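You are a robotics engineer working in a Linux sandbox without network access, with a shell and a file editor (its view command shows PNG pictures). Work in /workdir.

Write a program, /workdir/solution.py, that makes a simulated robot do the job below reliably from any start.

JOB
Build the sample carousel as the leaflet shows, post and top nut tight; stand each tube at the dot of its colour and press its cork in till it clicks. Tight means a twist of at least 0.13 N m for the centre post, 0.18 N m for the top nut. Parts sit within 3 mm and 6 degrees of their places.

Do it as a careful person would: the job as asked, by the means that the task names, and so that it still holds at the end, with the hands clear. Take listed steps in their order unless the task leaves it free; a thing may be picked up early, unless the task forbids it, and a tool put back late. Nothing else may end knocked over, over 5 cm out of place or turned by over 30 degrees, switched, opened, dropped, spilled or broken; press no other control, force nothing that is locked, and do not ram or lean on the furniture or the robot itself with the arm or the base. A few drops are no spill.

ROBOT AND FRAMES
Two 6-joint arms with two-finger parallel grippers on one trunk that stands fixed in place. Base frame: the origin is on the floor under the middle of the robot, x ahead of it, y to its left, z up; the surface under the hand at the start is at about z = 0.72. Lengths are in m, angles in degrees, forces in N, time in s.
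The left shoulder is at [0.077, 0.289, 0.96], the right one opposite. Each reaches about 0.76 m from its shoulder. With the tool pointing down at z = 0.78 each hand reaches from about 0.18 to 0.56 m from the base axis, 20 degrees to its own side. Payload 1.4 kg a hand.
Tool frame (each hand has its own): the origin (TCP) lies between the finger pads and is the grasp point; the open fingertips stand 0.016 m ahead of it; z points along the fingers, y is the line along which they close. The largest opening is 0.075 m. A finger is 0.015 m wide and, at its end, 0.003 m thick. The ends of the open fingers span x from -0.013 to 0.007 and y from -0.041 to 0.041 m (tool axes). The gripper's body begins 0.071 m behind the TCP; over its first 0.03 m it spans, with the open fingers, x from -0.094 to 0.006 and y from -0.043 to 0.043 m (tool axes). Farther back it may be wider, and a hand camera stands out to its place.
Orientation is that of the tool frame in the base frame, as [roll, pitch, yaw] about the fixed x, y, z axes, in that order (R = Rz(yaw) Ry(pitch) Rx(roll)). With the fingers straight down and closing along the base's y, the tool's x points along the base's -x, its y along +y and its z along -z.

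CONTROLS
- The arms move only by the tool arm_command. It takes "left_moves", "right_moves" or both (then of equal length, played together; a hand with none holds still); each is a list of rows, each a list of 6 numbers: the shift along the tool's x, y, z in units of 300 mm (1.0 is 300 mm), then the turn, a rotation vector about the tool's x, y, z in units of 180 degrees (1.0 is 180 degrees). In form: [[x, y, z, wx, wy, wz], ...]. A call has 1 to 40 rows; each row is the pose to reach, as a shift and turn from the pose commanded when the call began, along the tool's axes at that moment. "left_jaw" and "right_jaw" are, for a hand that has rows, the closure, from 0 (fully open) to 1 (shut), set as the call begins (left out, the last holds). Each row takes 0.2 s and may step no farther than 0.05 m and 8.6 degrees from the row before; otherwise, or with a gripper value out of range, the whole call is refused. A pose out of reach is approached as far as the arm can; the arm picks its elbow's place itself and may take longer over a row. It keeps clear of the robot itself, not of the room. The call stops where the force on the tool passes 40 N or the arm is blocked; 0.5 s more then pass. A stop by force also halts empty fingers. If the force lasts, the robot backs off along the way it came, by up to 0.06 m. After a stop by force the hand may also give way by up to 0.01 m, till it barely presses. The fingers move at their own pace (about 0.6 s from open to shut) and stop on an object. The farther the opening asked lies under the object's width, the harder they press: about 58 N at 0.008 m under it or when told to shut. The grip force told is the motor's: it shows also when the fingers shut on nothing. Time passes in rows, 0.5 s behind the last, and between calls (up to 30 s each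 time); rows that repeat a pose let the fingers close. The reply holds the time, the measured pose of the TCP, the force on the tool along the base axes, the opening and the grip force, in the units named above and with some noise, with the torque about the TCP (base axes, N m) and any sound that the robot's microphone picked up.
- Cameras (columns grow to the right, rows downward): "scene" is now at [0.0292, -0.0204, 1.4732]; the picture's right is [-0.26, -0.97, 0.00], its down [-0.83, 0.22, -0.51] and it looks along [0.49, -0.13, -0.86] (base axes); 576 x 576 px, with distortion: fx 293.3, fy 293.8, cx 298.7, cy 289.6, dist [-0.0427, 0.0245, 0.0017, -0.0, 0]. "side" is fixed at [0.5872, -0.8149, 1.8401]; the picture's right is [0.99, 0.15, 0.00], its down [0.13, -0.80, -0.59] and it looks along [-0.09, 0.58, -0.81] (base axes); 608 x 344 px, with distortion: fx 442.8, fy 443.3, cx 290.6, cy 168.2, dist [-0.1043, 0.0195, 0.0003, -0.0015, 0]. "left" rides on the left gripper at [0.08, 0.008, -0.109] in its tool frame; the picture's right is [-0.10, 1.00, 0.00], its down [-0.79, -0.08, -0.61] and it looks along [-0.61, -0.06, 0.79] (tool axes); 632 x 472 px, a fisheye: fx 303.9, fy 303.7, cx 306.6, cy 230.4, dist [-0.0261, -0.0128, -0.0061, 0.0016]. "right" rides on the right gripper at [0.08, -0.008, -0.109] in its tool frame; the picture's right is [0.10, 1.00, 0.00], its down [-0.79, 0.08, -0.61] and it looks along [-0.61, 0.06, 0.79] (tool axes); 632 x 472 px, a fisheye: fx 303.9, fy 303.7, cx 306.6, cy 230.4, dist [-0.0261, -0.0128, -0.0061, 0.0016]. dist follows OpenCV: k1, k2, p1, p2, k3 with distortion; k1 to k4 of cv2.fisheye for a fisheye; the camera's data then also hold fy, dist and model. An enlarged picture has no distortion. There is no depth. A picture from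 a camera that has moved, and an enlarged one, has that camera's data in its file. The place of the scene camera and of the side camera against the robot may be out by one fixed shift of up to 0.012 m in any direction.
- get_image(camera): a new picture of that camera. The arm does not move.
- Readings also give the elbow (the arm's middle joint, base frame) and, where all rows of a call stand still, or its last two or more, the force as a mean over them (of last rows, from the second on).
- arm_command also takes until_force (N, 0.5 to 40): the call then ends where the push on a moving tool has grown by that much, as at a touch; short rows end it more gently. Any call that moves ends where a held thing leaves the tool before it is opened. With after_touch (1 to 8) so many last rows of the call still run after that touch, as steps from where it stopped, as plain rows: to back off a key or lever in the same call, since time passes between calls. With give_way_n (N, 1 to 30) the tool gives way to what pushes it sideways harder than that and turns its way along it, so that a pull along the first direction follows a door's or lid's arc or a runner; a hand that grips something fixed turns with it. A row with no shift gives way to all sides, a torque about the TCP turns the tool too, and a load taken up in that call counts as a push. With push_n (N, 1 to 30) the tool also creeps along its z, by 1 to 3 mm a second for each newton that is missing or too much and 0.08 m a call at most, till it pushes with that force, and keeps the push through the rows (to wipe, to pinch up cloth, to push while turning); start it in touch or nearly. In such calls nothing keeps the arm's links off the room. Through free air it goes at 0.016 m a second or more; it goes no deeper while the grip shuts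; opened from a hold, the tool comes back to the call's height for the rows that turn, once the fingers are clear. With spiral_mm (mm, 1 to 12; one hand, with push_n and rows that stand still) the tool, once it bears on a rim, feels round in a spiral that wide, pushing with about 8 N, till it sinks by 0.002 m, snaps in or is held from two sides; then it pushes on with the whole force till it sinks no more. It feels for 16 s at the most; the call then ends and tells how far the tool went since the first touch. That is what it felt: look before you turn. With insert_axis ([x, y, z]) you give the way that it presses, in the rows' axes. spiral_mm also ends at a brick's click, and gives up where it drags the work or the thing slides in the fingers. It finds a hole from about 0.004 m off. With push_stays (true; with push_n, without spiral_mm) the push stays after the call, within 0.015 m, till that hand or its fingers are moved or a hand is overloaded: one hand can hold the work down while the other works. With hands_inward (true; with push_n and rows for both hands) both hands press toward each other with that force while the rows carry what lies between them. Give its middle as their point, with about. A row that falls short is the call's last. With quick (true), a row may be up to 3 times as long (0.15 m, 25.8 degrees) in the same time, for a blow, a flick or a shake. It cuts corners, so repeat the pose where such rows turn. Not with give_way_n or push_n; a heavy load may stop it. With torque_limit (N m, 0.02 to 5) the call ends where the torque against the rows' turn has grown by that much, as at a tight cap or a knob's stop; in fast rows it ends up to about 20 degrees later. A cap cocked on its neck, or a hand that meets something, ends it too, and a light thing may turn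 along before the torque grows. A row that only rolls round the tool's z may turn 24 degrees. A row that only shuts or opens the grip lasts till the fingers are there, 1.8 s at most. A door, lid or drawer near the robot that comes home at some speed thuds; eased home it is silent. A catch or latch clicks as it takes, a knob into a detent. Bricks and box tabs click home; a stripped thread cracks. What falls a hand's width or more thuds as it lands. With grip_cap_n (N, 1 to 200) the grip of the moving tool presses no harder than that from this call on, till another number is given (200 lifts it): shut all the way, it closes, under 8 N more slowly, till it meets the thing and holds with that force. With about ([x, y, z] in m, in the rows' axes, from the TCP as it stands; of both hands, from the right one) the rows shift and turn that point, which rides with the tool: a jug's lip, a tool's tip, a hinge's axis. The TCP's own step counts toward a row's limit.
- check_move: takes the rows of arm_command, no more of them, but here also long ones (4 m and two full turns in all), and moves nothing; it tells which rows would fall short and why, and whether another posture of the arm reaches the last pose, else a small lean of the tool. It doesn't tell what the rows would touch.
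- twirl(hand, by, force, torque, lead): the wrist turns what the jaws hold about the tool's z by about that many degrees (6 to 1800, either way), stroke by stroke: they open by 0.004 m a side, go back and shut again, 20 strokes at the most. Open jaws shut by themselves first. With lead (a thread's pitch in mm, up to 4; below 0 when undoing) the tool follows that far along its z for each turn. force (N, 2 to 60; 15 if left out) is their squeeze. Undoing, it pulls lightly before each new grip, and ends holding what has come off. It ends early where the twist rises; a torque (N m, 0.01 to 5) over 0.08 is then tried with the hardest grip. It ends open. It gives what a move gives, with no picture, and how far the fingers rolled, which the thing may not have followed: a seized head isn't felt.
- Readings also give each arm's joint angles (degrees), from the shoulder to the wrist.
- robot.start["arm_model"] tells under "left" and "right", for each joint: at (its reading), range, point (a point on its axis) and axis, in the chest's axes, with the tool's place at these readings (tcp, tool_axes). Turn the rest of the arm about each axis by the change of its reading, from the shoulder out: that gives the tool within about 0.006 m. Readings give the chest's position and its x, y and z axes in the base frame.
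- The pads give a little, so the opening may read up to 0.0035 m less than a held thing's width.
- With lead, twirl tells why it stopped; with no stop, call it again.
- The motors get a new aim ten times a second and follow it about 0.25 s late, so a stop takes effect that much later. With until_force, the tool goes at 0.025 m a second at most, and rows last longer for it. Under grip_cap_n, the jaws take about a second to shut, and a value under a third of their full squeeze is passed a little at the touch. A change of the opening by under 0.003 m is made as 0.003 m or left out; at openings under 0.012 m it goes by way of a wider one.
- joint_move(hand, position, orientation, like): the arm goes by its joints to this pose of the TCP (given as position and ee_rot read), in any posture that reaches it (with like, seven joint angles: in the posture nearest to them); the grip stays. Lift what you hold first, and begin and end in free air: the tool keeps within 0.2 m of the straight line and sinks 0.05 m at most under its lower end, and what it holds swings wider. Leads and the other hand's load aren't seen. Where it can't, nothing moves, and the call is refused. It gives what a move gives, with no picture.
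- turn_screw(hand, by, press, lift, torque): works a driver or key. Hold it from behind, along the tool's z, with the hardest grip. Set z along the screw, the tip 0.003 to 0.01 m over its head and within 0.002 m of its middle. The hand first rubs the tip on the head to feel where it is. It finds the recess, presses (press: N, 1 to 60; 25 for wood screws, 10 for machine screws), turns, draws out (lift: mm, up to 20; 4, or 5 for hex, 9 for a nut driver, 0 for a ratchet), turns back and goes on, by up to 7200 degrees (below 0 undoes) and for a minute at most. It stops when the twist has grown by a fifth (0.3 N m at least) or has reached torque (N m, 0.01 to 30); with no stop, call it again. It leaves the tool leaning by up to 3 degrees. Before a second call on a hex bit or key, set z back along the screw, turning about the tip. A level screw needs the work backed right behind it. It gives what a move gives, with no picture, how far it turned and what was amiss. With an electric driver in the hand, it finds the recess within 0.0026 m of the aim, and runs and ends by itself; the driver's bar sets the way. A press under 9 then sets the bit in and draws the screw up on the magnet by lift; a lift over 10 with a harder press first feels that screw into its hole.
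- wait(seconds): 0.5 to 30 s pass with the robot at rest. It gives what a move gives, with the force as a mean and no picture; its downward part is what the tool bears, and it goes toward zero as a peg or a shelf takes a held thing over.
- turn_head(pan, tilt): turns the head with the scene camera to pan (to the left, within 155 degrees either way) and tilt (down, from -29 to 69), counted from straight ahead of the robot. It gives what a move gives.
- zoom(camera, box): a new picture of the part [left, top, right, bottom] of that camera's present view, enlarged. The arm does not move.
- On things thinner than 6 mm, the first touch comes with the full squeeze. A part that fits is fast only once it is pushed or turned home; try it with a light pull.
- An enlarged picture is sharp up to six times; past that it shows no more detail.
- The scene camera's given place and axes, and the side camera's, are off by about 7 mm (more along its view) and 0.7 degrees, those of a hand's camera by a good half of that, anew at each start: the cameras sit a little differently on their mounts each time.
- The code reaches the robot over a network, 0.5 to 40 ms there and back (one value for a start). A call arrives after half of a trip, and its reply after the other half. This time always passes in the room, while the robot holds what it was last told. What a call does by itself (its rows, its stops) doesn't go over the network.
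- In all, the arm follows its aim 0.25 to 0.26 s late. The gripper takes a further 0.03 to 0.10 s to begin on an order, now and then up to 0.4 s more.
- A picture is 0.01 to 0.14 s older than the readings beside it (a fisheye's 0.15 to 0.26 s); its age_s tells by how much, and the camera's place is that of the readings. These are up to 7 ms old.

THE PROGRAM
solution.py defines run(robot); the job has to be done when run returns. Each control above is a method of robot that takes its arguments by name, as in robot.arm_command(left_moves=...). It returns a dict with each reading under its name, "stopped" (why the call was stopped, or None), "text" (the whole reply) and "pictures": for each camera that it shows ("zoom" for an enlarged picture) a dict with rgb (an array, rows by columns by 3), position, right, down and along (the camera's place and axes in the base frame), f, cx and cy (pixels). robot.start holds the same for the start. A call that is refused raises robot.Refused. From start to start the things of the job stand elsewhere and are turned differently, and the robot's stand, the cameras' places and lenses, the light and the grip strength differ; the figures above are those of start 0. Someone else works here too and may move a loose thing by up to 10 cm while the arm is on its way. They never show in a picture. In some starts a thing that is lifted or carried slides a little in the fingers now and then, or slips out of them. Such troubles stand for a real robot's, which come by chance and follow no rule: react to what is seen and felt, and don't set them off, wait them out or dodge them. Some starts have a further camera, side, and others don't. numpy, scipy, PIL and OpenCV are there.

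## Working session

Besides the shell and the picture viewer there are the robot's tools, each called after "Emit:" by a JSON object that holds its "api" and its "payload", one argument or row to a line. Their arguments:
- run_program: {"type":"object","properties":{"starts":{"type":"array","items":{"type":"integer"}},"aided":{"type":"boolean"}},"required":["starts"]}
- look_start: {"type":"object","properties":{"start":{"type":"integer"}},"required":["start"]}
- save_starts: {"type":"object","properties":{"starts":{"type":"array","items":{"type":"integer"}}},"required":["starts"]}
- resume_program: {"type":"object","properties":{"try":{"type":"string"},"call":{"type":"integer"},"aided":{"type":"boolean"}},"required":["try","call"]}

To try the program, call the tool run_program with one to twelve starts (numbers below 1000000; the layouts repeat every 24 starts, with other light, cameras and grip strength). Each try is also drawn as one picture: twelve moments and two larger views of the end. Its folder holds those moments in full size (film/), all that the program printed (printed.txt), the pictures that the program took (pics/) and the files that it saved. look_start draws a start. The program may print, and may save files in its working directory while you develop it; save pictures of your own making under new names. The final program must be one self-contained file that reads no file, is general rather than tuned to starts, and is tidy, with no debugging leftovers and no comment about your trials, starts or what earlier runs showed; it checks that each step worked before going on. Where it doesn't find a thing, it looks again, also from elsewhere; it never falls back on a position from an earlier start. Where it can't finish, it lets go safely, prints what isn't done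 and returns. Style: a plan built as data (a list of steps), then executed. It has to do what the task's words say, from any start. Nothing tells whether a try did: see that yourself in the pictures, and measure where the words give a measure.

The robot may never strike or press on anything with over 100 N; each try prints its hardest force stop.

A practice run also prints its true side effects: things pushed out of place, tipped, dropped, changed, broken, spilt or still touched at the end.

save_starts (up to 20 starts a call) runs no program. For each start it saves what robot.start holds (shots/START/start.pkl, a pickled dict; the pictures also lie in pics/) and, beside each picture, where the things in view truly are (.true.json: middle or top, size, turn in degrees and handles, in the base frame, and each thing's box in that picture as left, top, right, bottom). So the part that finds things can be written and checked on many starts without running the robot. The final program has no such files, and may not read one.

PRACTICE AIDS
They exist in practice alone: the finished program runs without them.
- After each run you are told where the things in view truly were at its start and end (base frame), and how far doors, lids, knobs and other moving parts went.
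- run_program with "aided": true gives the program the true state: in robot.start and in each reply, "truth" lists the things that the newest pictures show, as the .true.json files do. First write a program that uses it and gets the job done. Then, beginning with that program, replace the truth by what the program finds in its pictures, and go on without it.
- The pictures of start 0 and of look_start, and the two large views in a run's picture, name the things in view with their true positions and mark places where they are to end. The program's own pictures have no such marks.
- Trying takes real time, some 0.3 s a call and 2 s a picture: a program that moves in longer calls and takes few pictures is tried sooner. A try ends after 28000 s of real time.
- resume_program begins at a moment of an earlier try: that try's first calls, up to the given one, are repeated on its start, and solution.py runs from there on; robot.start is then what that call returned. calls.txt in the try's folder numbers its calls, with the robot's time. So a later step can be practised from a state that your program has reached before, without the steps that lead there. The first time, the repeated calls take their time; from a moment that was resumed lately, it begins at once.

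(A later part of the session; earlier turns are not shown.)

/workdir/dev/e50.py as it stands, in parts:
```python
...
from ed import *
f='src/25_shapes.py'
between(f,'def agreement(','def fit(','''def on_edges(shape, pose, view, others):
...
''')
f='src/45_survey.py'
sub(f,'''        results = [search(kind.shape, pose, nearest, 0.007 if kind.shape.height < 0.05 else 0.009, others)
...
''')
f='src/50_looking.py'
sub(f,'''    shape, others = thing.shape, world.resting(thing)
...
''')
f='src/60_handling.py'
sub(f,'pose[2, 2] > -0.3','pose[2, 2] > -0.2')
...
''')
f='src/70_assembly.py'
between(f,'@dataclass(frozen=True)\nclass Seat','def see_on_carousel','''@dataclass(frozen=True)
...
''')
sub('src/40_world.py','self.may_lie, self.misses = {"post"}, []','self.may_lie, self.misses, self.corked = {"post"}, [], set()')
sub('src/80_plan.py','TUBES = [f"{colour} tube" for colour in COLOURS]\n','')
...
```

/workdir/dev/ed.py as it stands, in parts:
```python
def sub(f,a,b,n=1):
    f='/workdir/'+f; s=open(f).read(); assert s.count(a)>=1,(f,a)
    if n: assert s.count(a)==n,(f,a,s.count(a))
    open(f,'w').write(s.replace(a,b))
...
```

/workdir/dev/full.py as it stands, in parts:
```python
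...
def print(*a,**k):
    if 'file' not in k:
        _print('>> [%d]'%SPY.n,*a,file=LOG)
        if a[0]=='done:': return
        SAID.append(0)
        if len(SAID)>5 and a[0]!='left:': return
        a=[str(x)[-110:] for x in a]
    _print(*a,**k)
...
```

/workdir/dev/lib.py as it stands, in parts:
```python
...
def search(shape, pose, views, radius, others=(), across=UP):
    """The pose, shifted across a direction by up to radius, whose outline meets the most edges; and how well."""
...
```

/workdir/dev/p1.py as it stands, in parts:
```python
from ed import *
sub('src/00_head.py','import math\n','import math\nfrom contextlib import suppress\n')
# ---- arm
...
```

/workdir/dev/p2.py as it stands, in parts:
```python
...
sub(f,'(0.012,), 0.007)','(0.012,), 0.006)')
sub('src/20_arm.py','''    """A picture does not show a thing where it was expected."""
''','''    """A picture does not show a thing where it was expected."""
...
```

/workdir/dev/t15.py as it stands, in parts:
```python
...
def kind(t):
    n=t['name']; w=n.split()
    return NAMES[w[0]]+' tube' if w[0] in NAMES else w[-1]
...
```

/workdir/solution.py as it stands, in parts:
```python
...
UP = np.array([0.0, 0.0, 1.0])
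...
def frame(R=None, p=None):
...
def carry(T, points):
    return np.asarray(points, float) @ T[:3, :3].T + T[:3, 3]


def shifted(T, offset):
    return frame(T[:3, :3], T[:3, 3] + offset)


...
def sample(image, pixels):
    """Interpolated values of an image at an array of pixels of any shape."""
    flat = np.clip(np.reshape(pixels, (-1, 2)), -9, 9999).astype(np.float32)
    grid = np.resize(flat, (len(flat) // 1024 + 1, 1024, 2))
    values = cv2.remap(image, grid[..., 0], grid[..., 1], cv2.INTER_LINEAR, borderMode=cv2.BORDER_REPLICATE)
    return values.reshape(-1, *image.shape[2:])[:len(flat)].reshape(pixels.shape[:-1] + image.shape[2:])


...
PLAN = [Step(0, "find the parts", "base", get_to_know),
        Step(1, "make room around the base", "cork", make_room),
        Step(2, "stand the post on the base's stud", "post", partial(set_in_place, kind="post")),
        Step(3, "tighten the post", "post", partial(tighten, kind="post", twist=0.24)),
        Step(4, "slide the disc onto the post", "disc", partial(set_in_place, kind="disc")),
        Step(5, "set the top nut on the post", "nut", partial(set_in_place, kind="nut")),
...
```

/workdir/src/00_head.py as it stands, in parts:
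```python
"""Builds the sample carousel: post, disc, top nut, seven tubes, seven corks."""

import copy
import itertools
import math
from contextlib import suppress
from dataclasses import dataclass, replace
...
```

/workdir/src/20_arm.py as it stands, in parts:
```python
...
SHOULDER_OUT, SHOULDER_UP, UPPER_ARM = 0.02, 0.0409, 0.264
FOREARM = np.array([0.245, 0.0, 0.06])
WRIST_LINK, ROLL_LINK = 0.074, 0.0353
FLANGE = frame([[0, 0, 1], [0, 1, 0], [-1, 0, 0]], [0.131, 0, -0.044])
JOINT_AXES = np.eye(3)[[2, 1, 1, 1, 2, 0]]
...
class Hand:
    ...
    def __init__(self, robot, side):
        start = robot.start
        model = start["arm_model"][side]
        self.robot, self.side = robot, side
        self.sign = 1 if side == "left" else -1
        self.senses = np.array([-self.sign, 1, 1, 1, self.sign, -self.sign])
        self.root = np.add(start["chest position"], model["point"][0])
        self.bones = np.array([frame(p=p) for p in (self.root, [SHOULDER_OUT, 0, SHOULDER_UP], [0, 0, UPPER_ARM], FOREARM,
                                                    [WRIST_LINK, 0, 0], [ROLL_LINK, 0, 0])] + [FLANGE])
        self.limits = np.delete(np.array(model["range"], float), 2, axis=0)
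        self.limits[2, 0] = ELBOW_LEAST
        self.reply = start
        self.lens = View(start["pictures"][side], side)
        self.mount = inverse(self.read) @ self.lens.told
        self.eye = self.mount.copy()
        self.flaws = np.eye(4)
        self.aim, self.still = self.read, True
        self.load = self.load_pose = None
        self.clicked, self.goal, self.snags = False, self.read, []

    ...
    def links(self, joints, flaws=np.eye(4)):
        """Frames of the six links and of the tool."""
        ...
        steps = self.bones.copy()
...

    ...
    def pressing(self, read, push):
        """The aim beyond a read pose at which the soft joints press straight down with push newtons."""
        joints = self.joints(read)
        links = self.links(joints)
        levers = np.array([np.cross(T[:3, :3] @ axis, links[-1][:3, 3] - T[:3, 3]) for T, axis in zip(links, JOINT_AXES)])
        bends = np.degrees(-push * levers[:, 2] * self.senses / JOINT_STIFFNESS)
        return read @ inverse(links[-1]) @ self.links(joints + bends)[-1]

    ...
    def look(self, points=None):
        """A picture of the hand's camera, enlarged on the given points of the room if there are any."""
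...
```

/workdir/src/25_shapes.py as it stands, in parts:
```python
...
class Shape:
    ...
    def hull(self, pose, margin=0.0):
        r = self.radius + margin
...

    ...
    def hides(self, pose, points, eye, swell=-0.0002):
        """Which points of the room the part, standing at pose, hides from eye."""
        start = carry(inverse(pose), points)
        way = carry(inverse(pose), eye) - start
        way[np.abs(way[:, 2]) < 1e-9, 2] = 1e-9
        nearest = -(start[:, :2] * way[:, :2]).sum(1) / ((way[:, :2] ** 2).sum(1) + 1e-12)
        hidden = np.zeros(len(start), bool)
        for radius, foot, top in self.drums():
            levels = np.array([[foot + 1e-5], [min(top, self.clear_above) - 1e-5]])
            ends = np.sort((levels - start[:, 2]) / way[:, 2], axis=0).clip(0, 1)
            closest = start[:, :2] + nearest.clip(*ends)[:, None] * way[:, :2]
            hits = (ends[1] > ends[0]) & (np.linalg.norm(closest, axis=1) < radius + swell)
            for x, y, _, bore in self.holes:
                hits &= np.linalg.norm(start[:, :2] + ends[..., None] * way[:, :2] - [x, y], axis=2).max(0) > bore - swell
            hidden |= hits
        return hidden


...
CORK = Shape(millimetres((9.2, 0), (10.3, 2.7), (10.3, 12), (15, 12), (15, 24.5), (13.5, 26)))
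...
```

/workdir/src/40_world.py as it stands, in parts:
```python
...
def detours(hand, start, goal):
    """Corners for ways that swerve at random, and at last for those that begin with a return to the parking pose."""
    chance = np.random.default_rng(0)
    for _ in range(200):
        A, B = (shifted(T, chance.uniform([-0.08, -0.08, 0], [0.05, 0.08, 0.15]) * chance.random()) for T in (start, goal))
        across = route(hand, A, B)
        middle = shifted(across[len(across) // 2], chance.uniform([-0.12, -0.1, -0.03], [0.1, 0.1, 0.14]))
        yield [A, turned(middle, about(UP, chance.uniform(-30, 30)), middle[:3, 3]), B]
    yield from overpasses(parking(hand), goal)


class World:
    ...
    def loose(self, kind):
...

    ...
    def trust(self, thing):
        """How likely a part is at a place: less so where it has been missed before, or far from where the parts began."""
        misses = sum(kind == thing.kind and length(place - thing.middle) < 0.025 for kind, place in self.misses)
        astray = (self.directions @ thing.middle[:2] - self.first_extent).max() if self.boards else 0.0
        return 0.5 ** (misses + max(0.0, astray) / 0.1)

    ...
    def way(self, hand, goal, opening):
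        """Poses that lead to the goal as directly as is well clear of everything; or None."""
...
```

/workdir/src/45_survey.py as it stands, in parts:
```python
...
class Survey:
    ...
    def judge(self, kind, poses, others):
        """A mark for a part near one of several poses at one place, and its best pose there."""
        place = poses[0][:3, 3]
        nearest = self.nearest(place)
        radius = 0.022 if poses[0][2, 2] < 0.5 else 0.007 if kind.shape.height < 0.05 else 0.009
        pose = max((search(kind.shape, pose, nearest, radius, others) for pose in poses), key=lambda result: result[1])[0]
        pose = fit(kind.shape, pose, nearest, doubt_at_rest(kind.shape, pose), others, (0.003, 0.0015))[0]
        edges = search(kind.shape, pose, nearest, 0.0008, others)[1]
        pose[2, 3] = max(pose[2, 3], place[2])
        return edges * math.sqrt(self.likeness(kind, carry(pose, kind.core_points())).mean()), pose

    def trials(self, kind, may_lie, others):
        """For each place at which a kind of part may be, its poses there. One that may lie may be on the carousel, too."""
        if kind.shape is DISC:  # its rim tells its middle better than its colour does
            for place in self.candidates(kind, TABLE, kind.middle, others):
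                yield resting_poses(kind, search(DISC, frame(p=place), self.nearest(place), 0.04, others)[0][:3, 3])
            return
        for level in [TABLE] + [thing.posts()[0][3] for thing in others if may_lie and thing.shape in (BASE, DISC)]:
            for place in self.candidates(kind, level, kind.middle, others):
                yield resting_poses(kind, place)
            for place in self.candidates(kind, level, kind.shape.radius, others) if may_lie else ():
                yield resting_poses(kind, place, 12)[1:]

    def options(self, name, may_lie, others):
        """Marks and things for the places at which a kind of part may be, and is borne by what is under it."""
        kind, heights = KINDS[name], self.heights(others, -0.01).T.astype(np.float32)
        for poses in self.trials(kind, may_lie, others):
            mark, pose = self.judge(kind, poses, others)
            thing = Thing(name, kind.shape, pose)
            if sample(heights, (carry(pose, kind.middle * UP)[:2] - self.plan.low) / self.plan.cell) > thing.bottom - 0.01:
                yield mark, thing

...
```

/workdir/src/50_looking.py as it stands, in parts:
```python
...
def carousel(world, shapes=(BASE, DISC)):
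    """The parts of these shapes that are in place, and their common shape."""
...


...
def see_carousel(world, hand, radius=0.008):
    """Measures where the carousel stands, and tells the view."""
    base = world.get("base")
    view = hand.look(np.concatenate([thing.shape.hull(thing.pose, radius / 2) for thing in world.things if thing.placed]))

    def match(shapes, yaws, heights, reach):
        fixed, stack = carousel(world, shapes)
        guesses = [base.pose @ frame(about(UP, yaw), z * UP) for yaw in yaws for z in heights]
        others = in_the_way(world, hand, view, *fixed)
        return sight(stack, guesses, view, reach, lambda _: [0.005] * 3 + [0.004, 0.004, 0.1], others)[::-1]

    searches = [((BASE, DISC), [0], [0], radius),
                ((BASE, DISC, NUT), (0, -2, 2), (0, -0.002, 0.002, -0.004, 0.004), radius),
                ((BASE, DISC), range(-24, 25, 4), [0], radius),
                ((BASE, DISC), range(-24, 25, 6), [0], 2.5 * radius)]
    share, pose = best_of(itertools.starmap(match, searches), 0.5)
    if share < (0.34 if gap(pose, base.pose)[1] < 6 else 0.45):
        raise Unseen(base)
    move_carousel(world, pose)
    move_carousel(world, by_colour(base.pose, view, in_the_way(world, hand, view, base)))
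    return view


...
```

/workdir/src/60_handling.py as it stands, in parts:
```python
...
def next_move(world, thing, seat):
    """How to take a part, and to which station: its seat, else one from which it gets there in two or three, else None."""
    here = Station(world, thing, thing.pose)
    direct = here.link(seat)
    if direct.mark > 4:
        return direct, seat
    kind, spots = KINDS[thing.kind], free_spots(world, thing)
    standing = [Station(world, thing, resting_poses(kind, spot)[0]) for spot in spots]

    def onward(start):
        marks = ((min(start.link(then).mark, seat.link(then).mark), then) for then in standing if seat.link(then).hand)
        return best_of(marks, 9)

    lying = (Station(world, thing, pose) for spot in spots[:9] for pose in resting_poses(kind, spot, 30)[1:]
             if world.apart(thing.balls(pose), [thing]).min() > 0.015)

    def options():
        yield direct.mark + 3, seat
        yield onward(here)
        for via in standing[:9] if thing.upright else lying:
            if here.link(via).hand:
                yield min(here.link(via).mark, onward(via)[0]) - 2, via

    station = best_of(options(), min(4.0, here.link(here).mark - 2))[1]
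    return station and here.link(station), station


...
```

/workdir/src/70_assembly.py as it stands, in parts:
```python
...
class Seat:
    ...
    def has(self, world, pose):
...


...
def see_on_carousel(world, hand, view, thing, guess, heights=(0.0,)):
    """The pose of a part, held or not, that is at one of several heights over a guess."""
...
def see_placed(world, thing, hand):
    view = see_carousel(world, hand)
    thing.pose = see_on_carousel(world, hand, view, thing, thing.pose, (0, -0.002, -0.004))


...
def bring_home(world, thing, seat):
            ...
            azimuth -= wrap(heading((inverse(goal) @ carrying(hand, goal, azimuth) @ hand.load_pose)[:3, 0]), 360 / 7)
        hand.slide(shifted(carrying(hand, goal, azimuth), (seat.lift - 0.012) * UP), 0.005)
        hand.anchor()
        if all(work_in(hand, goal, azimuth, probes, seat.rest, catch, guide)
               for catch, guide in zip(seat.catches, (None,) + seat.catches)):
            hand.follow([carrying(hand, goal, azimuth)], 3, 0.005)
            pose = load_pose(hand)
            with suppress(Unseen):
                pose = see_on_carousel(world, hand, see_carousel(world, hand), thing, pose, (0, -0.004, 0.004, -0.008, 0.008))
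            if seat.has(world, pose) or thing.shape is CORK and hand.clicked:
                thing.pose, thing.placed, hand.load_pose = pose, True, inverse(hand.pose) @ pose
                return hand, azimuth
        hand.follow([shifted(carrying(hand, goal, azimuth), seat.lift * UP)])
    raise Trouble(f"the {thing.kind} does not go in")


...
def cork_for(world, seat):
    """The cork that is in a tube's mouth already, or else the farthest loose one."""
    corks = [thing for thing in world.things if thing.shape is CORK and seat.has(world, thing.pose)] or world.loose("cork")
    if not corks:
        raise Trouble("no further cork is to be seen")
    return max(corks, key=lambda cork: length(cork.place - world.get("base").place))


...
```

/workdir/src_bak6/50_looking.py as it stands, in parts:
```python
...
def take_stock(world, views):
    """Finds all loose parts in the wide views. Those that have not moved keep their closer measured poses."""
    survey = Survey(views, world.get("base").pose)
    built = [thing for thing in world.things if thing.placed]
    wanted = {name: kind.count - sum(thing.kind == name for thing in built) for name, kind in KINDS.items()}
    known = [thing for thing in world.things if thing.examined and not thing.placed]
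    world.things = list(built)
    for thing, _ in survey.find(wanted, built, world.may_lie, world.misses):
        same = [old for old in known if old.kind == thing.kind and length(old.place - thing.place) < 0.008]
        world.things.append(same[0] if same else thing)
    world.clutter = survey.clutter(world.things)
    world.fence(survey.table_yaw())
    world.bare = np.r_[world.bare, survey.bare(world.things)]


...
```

```bash
cd /workdir; python3 - <<'EOF'
import glob,re,numpy as np
for f in sorted(glob.glob('runs/03[45]_*/dev.log')):
    cur=None; out=[]; T=[]; base=None; h=None; turn=0
    for l in open(f):
        if l.startswith('== tight'): cur='post' if 'post' in l else 'nut'
        elif l.startswith('>> ') and 'done: tighten' in l:
            T=np.array(T); th=.24 if cur=='post' else .28; first=np.argmax(T>th)
            out.append('%s n%3d run max %.2f last %s h %.1f'%(cur,len(T),T[:max(1,first-1)].max(),T[max(0,first-1):].round(2),h)); cur=None; T=[]
        elif cur:
            m=re.search(r'push 12 .*Tz (\S+)',l)
            if m: T.append(float(m[1]))
            m=re.search(r'fit (\w+) \S+ at \[\s*(\S+)\s+(\S+)\s+(\S+?)\s*\]',l)
            if m:
                if 'STACK' in m[1]: base=float(m[4])
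                else: h=float(m[4])-base-(20.6 if cur=='post' else 88.6)
    print(f[14:17],' | '.join(out))
EOF
```

```text
122 post n 49 run max 0.11 last [0.13 0.38 0.22 0.27] h 0.3 | nut n 95 run max 0.12 last [0.19 0.38 0.47] h -0.9
123 post n 48 run max 0.11 last [0.23 0.37 0.28] h 0.1 | nut n 96 run max 0.12 last [0.15 0.54 0.41] h -0.8
124 post n 45 run max 0.08 last [0.19 0.3  0.25] h 0.3 | nut n 98 run max 0.13 last [0.16 0.33 0.22 0.32] h -0.9
125 post n 46 run max 0.10 last [0.02 0.32 0.22 0.41] h 0.3
126 post n 47 run max 0.23 last [0.24 0.25 0.2  0.3 ] h 0.1 | nut n 88 run max 0.11 last [0.09 0.35 0.33] h -1.1
127 post n 48 run max 0.19 last [0.15 0.3  0.18 0.26] h -0.4 | nut n 91 run max 0.10 last [ 0.25  0.35 -0.03  0.25  0.41] h -0.5
128 post n 46 run max 0.10 last [0.09 0.3  0.19 0.39] h 0.3 | nut n 88 run max 0.13 last [0.   0.4  0.28 0.38] h -0.4
129 post n 46 run max 0.11 last [0.08 0.32 0.18 0.38] h 0.1 | nut n 90 run max 0.13 last [ 0.25  0.45 -0.02  0.34] h 0.3
130 post n 51 run max 0.14 last [0.02 0.3  0.33] h -0.1 | nut n 93 run max 0.17 last [-0.03  0.3   0.43] h -0.9
131 post n 47 run max 0.11 last [0.22 0.48 0.22 0.46] h 0.3 | nut n 90 run max 0.13 last [ 0.24  0.4  -0.01  0.44] h 0.0
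132 post n 46 run max 0.10 last [0.17 0.25 0.27] h 0.5 | nut n 91 run max 0.11 last [0.23 0.47 0.04 0.27 0.42] h 0.2
133 
134 post n 48 run max 0.14 last [0.2  0.37 0.39] h 0.3 | nut n101 run max 0.14 last [0.08 0.38 0.37] h -1.1
135 post n 49 run max 0.12 last [0.23 0.37 0.18 0.25] h 0.3 | nut n 97 run max 0.12 last [0.24 0.57 0.22 0.39] h -1.0
136 post n 52 run max 0.11 last [ 0.22  0.4   0.24 -0.01  0.24  0.34] h 0.5 | nut n 91 run max 0.12 last [0.26 0.36 0.34] h -1.0
137 post n 46 run max 0.15 last [0.17 0.26 0.27] h 0.2 | nut n 88 run max 0.12 last [0.09 0.38 0.45] h -0.8
138 post n 45 run max 0.09 last [0.13 0.38 0.33] h 0.1 | nut n 90 run max 0.11 last [0.21 0.31 0.   0.43] h -0.6
139 post n 49 run max 0.10 last [0.23 0.55 0.28] h -0.4 | nut n 95 run max 0.13 last [0.08 0.46 0.43] h -0.8
140 post n 47 run max 0.12 last [ 0.04  0.27 -0.03  0.3 ] h 0.2 | nut n 93 run max 0.16 last [0.06 0.51 0.5 ] h -0.7
141 post n 58 run max 0.16 last [0.19 0.26 0.19 0.02 0.19 0.37] h 0.5 | nut n112 run max 0.14 last [ 0.26  0.41 -0.07  0.42] h -0.9
142 post n 48 run max 0.14 last [0.2  0.34 0.28] h 0.3 | nut n 95 run max 0.16 last [-0.05  0.3   0.37] h -0.8
143 post n 45 run max 0.11 last [0.14 0.27 0.35] h 0.3 | nut n 90 run max 0.11 last [ 0.18  0.33 -0.02  0.34] h -1.2
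144 post n 46 run max 0.09 last [0.14 0.27 0.24 0.38] h 0.6 | nut n 90 run max 0.12 last [0.26 0.5  0.03 0.32] h -0.8
145 post n 54 run max 0.22 last [0.2  0.33 0.13 0.39] h 0.2 | nut n 96 run max 0.12 last [0.26 0.44 0.51] h -0.6
```

```bash
cd /workdir; python3 - <<'EOF'
import sys; sys.path.insert(0,'dev')
from ed import *
sub('src/00_head.py','''"""Builds the sample carousel: post, disc, top nut, seven tubes, seven corks."""''','''"""Builds the sample carousel: post, disc, top nut, seven tubes, seven corks.

Both arms are first calibrated on the base's coloured dots, and the loose parts are found in wide views of the table.
The steps of PLAN then take one part after the other to its seat. Each part is measured before it is gripped, in the
fingers and in its seat; after a step that fails, the hands are freed and the whole table is looked at again.
"""''')
sub('src/20_arm.py','''        self.bones = np.array([frame(p=p) for p in (self.root, [SHOULDER_OUT, 0, SHOULDER_UP], [0, 0, UPPER_ARM], FOREARM,
                                                    [WRIST_LINK, 0, 0], [ROLL_LINK, 0, 0])] + [FLANGE])
''','''        offsets = (self.root, [SHOULDER_OUT, 0, SHOULDER_UP], [0, 0, UPPER_ARM], FOREARM,
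                   [WRIST_LINK, 0, 0], [ROLL_LINK, 0, 0])
        self.bones = np.array([frame(p=offset) for offset in offsets] + [FLANGE])
''')
sub('src/20_arm.py','''        levers = np.array([np.cross(T[:3, :3] @ axis, links[-1][:3, 3] - T[:3, 3]) for T, axis in zip(links, JOINT_AXES)])
''','''        tip = links[-1][:3, 3]
        levers = np.array([np.cross(T[:3, :3] @ axis, tip - T[:3, 3]) for T, axis in zip(links, JOINT_AXES)])
''')
sub('src/25_shapes.py','''                hits &= np.linalg.norm(start[:, :2] + ends[..., None] * way[:, :2] - [x, y], axis=2).max(0) > bore - swell
''','''                off_bore = np.linalg.norm(start[:, :2] + ends[..., None] * way[:, :2] - [x, y], axis=2)
                hits &= off_bore.max(0) > bore - swell
''')
sub('src/40_world.py','''        A, B = (shifted(T, chance.uniform([-0.08, -0.08, 0], [0.05, 0.08, 0.15]) * chance.random()) for T in (start, goal))
''','''        A, B = (shifted(T, chance.uniform([-0.08, -0.08, 0], [0.05, 0.08, 0.15]) * chance.random())
                for T in (start, goal))
''')
sub('src/40_world.py','''"""How likely a part is at a place: less so where it has been missed before, or far from where the parts began."""''','''"""How likely a part is at a place: less so where it has been missed, or far from where the parts began."""''')
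sub('src/45_survey.py','''        pose = max((search(kind.shape, pose, nearest, radius, others) for pose in poses), key=lambda result: result[1])[0]
''','''        found = [search(kind.shape, pose, nearest, radius, others) for pose in poses]
        pose = max(found, key=lambda result: result[1])[0]
''')
sub('src/45_survey.py','''"""For each place at which a kind of part may be, its poses there. One that may lie may be on the carousel, too."""''','''"""For each place at which a kind of part may be, its poses there. One that may lie may be on the carousel."""''')
sub('src/45_survey.py','''            if sample(heights, (carry(pose, kind.middle * UP)[:2] - self.plan.low) / self.plan.cell) > thing.bottom - 0.01:
''','''            cell = (carry(pose, kind.middle * UP)[:2] - self.plan.low) / self.plan.cell
            if sample(heights, cell) > thing.bottom - 0.01:
''')
sub('src/50_looking.py','''    view = hand.look(np.concatenate([thing.shape.hull(thing.pose, radius / 2) for thing in world.things if thing.placed]))
''','''    built = [thing for thing in world.things if thing.placed]
    view = hand.look(np.concatenate([thing.shape.hull(thing.pose, radius / 2) for thing in built]))
''')
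sub('src/60_handling.py','''"""How to take a part, and to which station: its seat, else one from which it gets there in two or three, else None."""''','''"""How to take a part, and to which station: its seat, else one on a way there of two or three moves, else None."""''')
sub('src/70_assembly.py','''                pose = see_on_carousel(world, hand, see_carousel(world, hand), thing, pose, (0, -0.004, 0.004, -0.008, 0.008))
''','''                view = see_carousel(world, hand)
                pose = see_on_carousel(world, hand, view, thing, pose, (0, -0.004, 0.004, -0.008, 0.008))
''')
sub('src/70_assembly.py','''    corks = [thing for thing in world.things if thing.shape is CORK and seat.has(world, thing.pose)] or world.loose("cork")
''','''    seated = [thing for thing in world.things if thing.shape is CORK and seat.has(world, thing.pose)]
    corks = seated or world.loose("cork")
''')
EOF
python3 build.py final; awk 'length>120' solution.py; python3 -c "import solution; print(len(solution.PLAN))"; grep -n -E "open\(|pickle|import os|truth|dev" solution.py; cd dev; python3 t22.py 103 109; cd ..; rm -rf src_bak15; cp -r src src_bak15; cp solution.py solution_036.py
```

```text
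21
103 pos r-44:9>r24:18 [l24 160] dis r16:16 nut r16:15 [l24 140] yel l24:14 pur l40:12 pin l16:15 ora l40:8 red l32:13 blu l24:14 gre l32:13 l32:13 l32:13 l16:14 r16:14 r16:15 r24:14 l24:14 behind 0 10s
109 room l0:10 pos r-44:9>l0:15 [l8 200] dis l16:16 nut l0:15 [l8 200] pin l16:15 yel l16:15 blu l24:14 gre l24:14 pur l24:14 ora l32:13 red l24:14 l24:14 l-24:11>l40:12 l16:12 l0:8 l16:14 l16:14 l16:13 behind 0 18s
```

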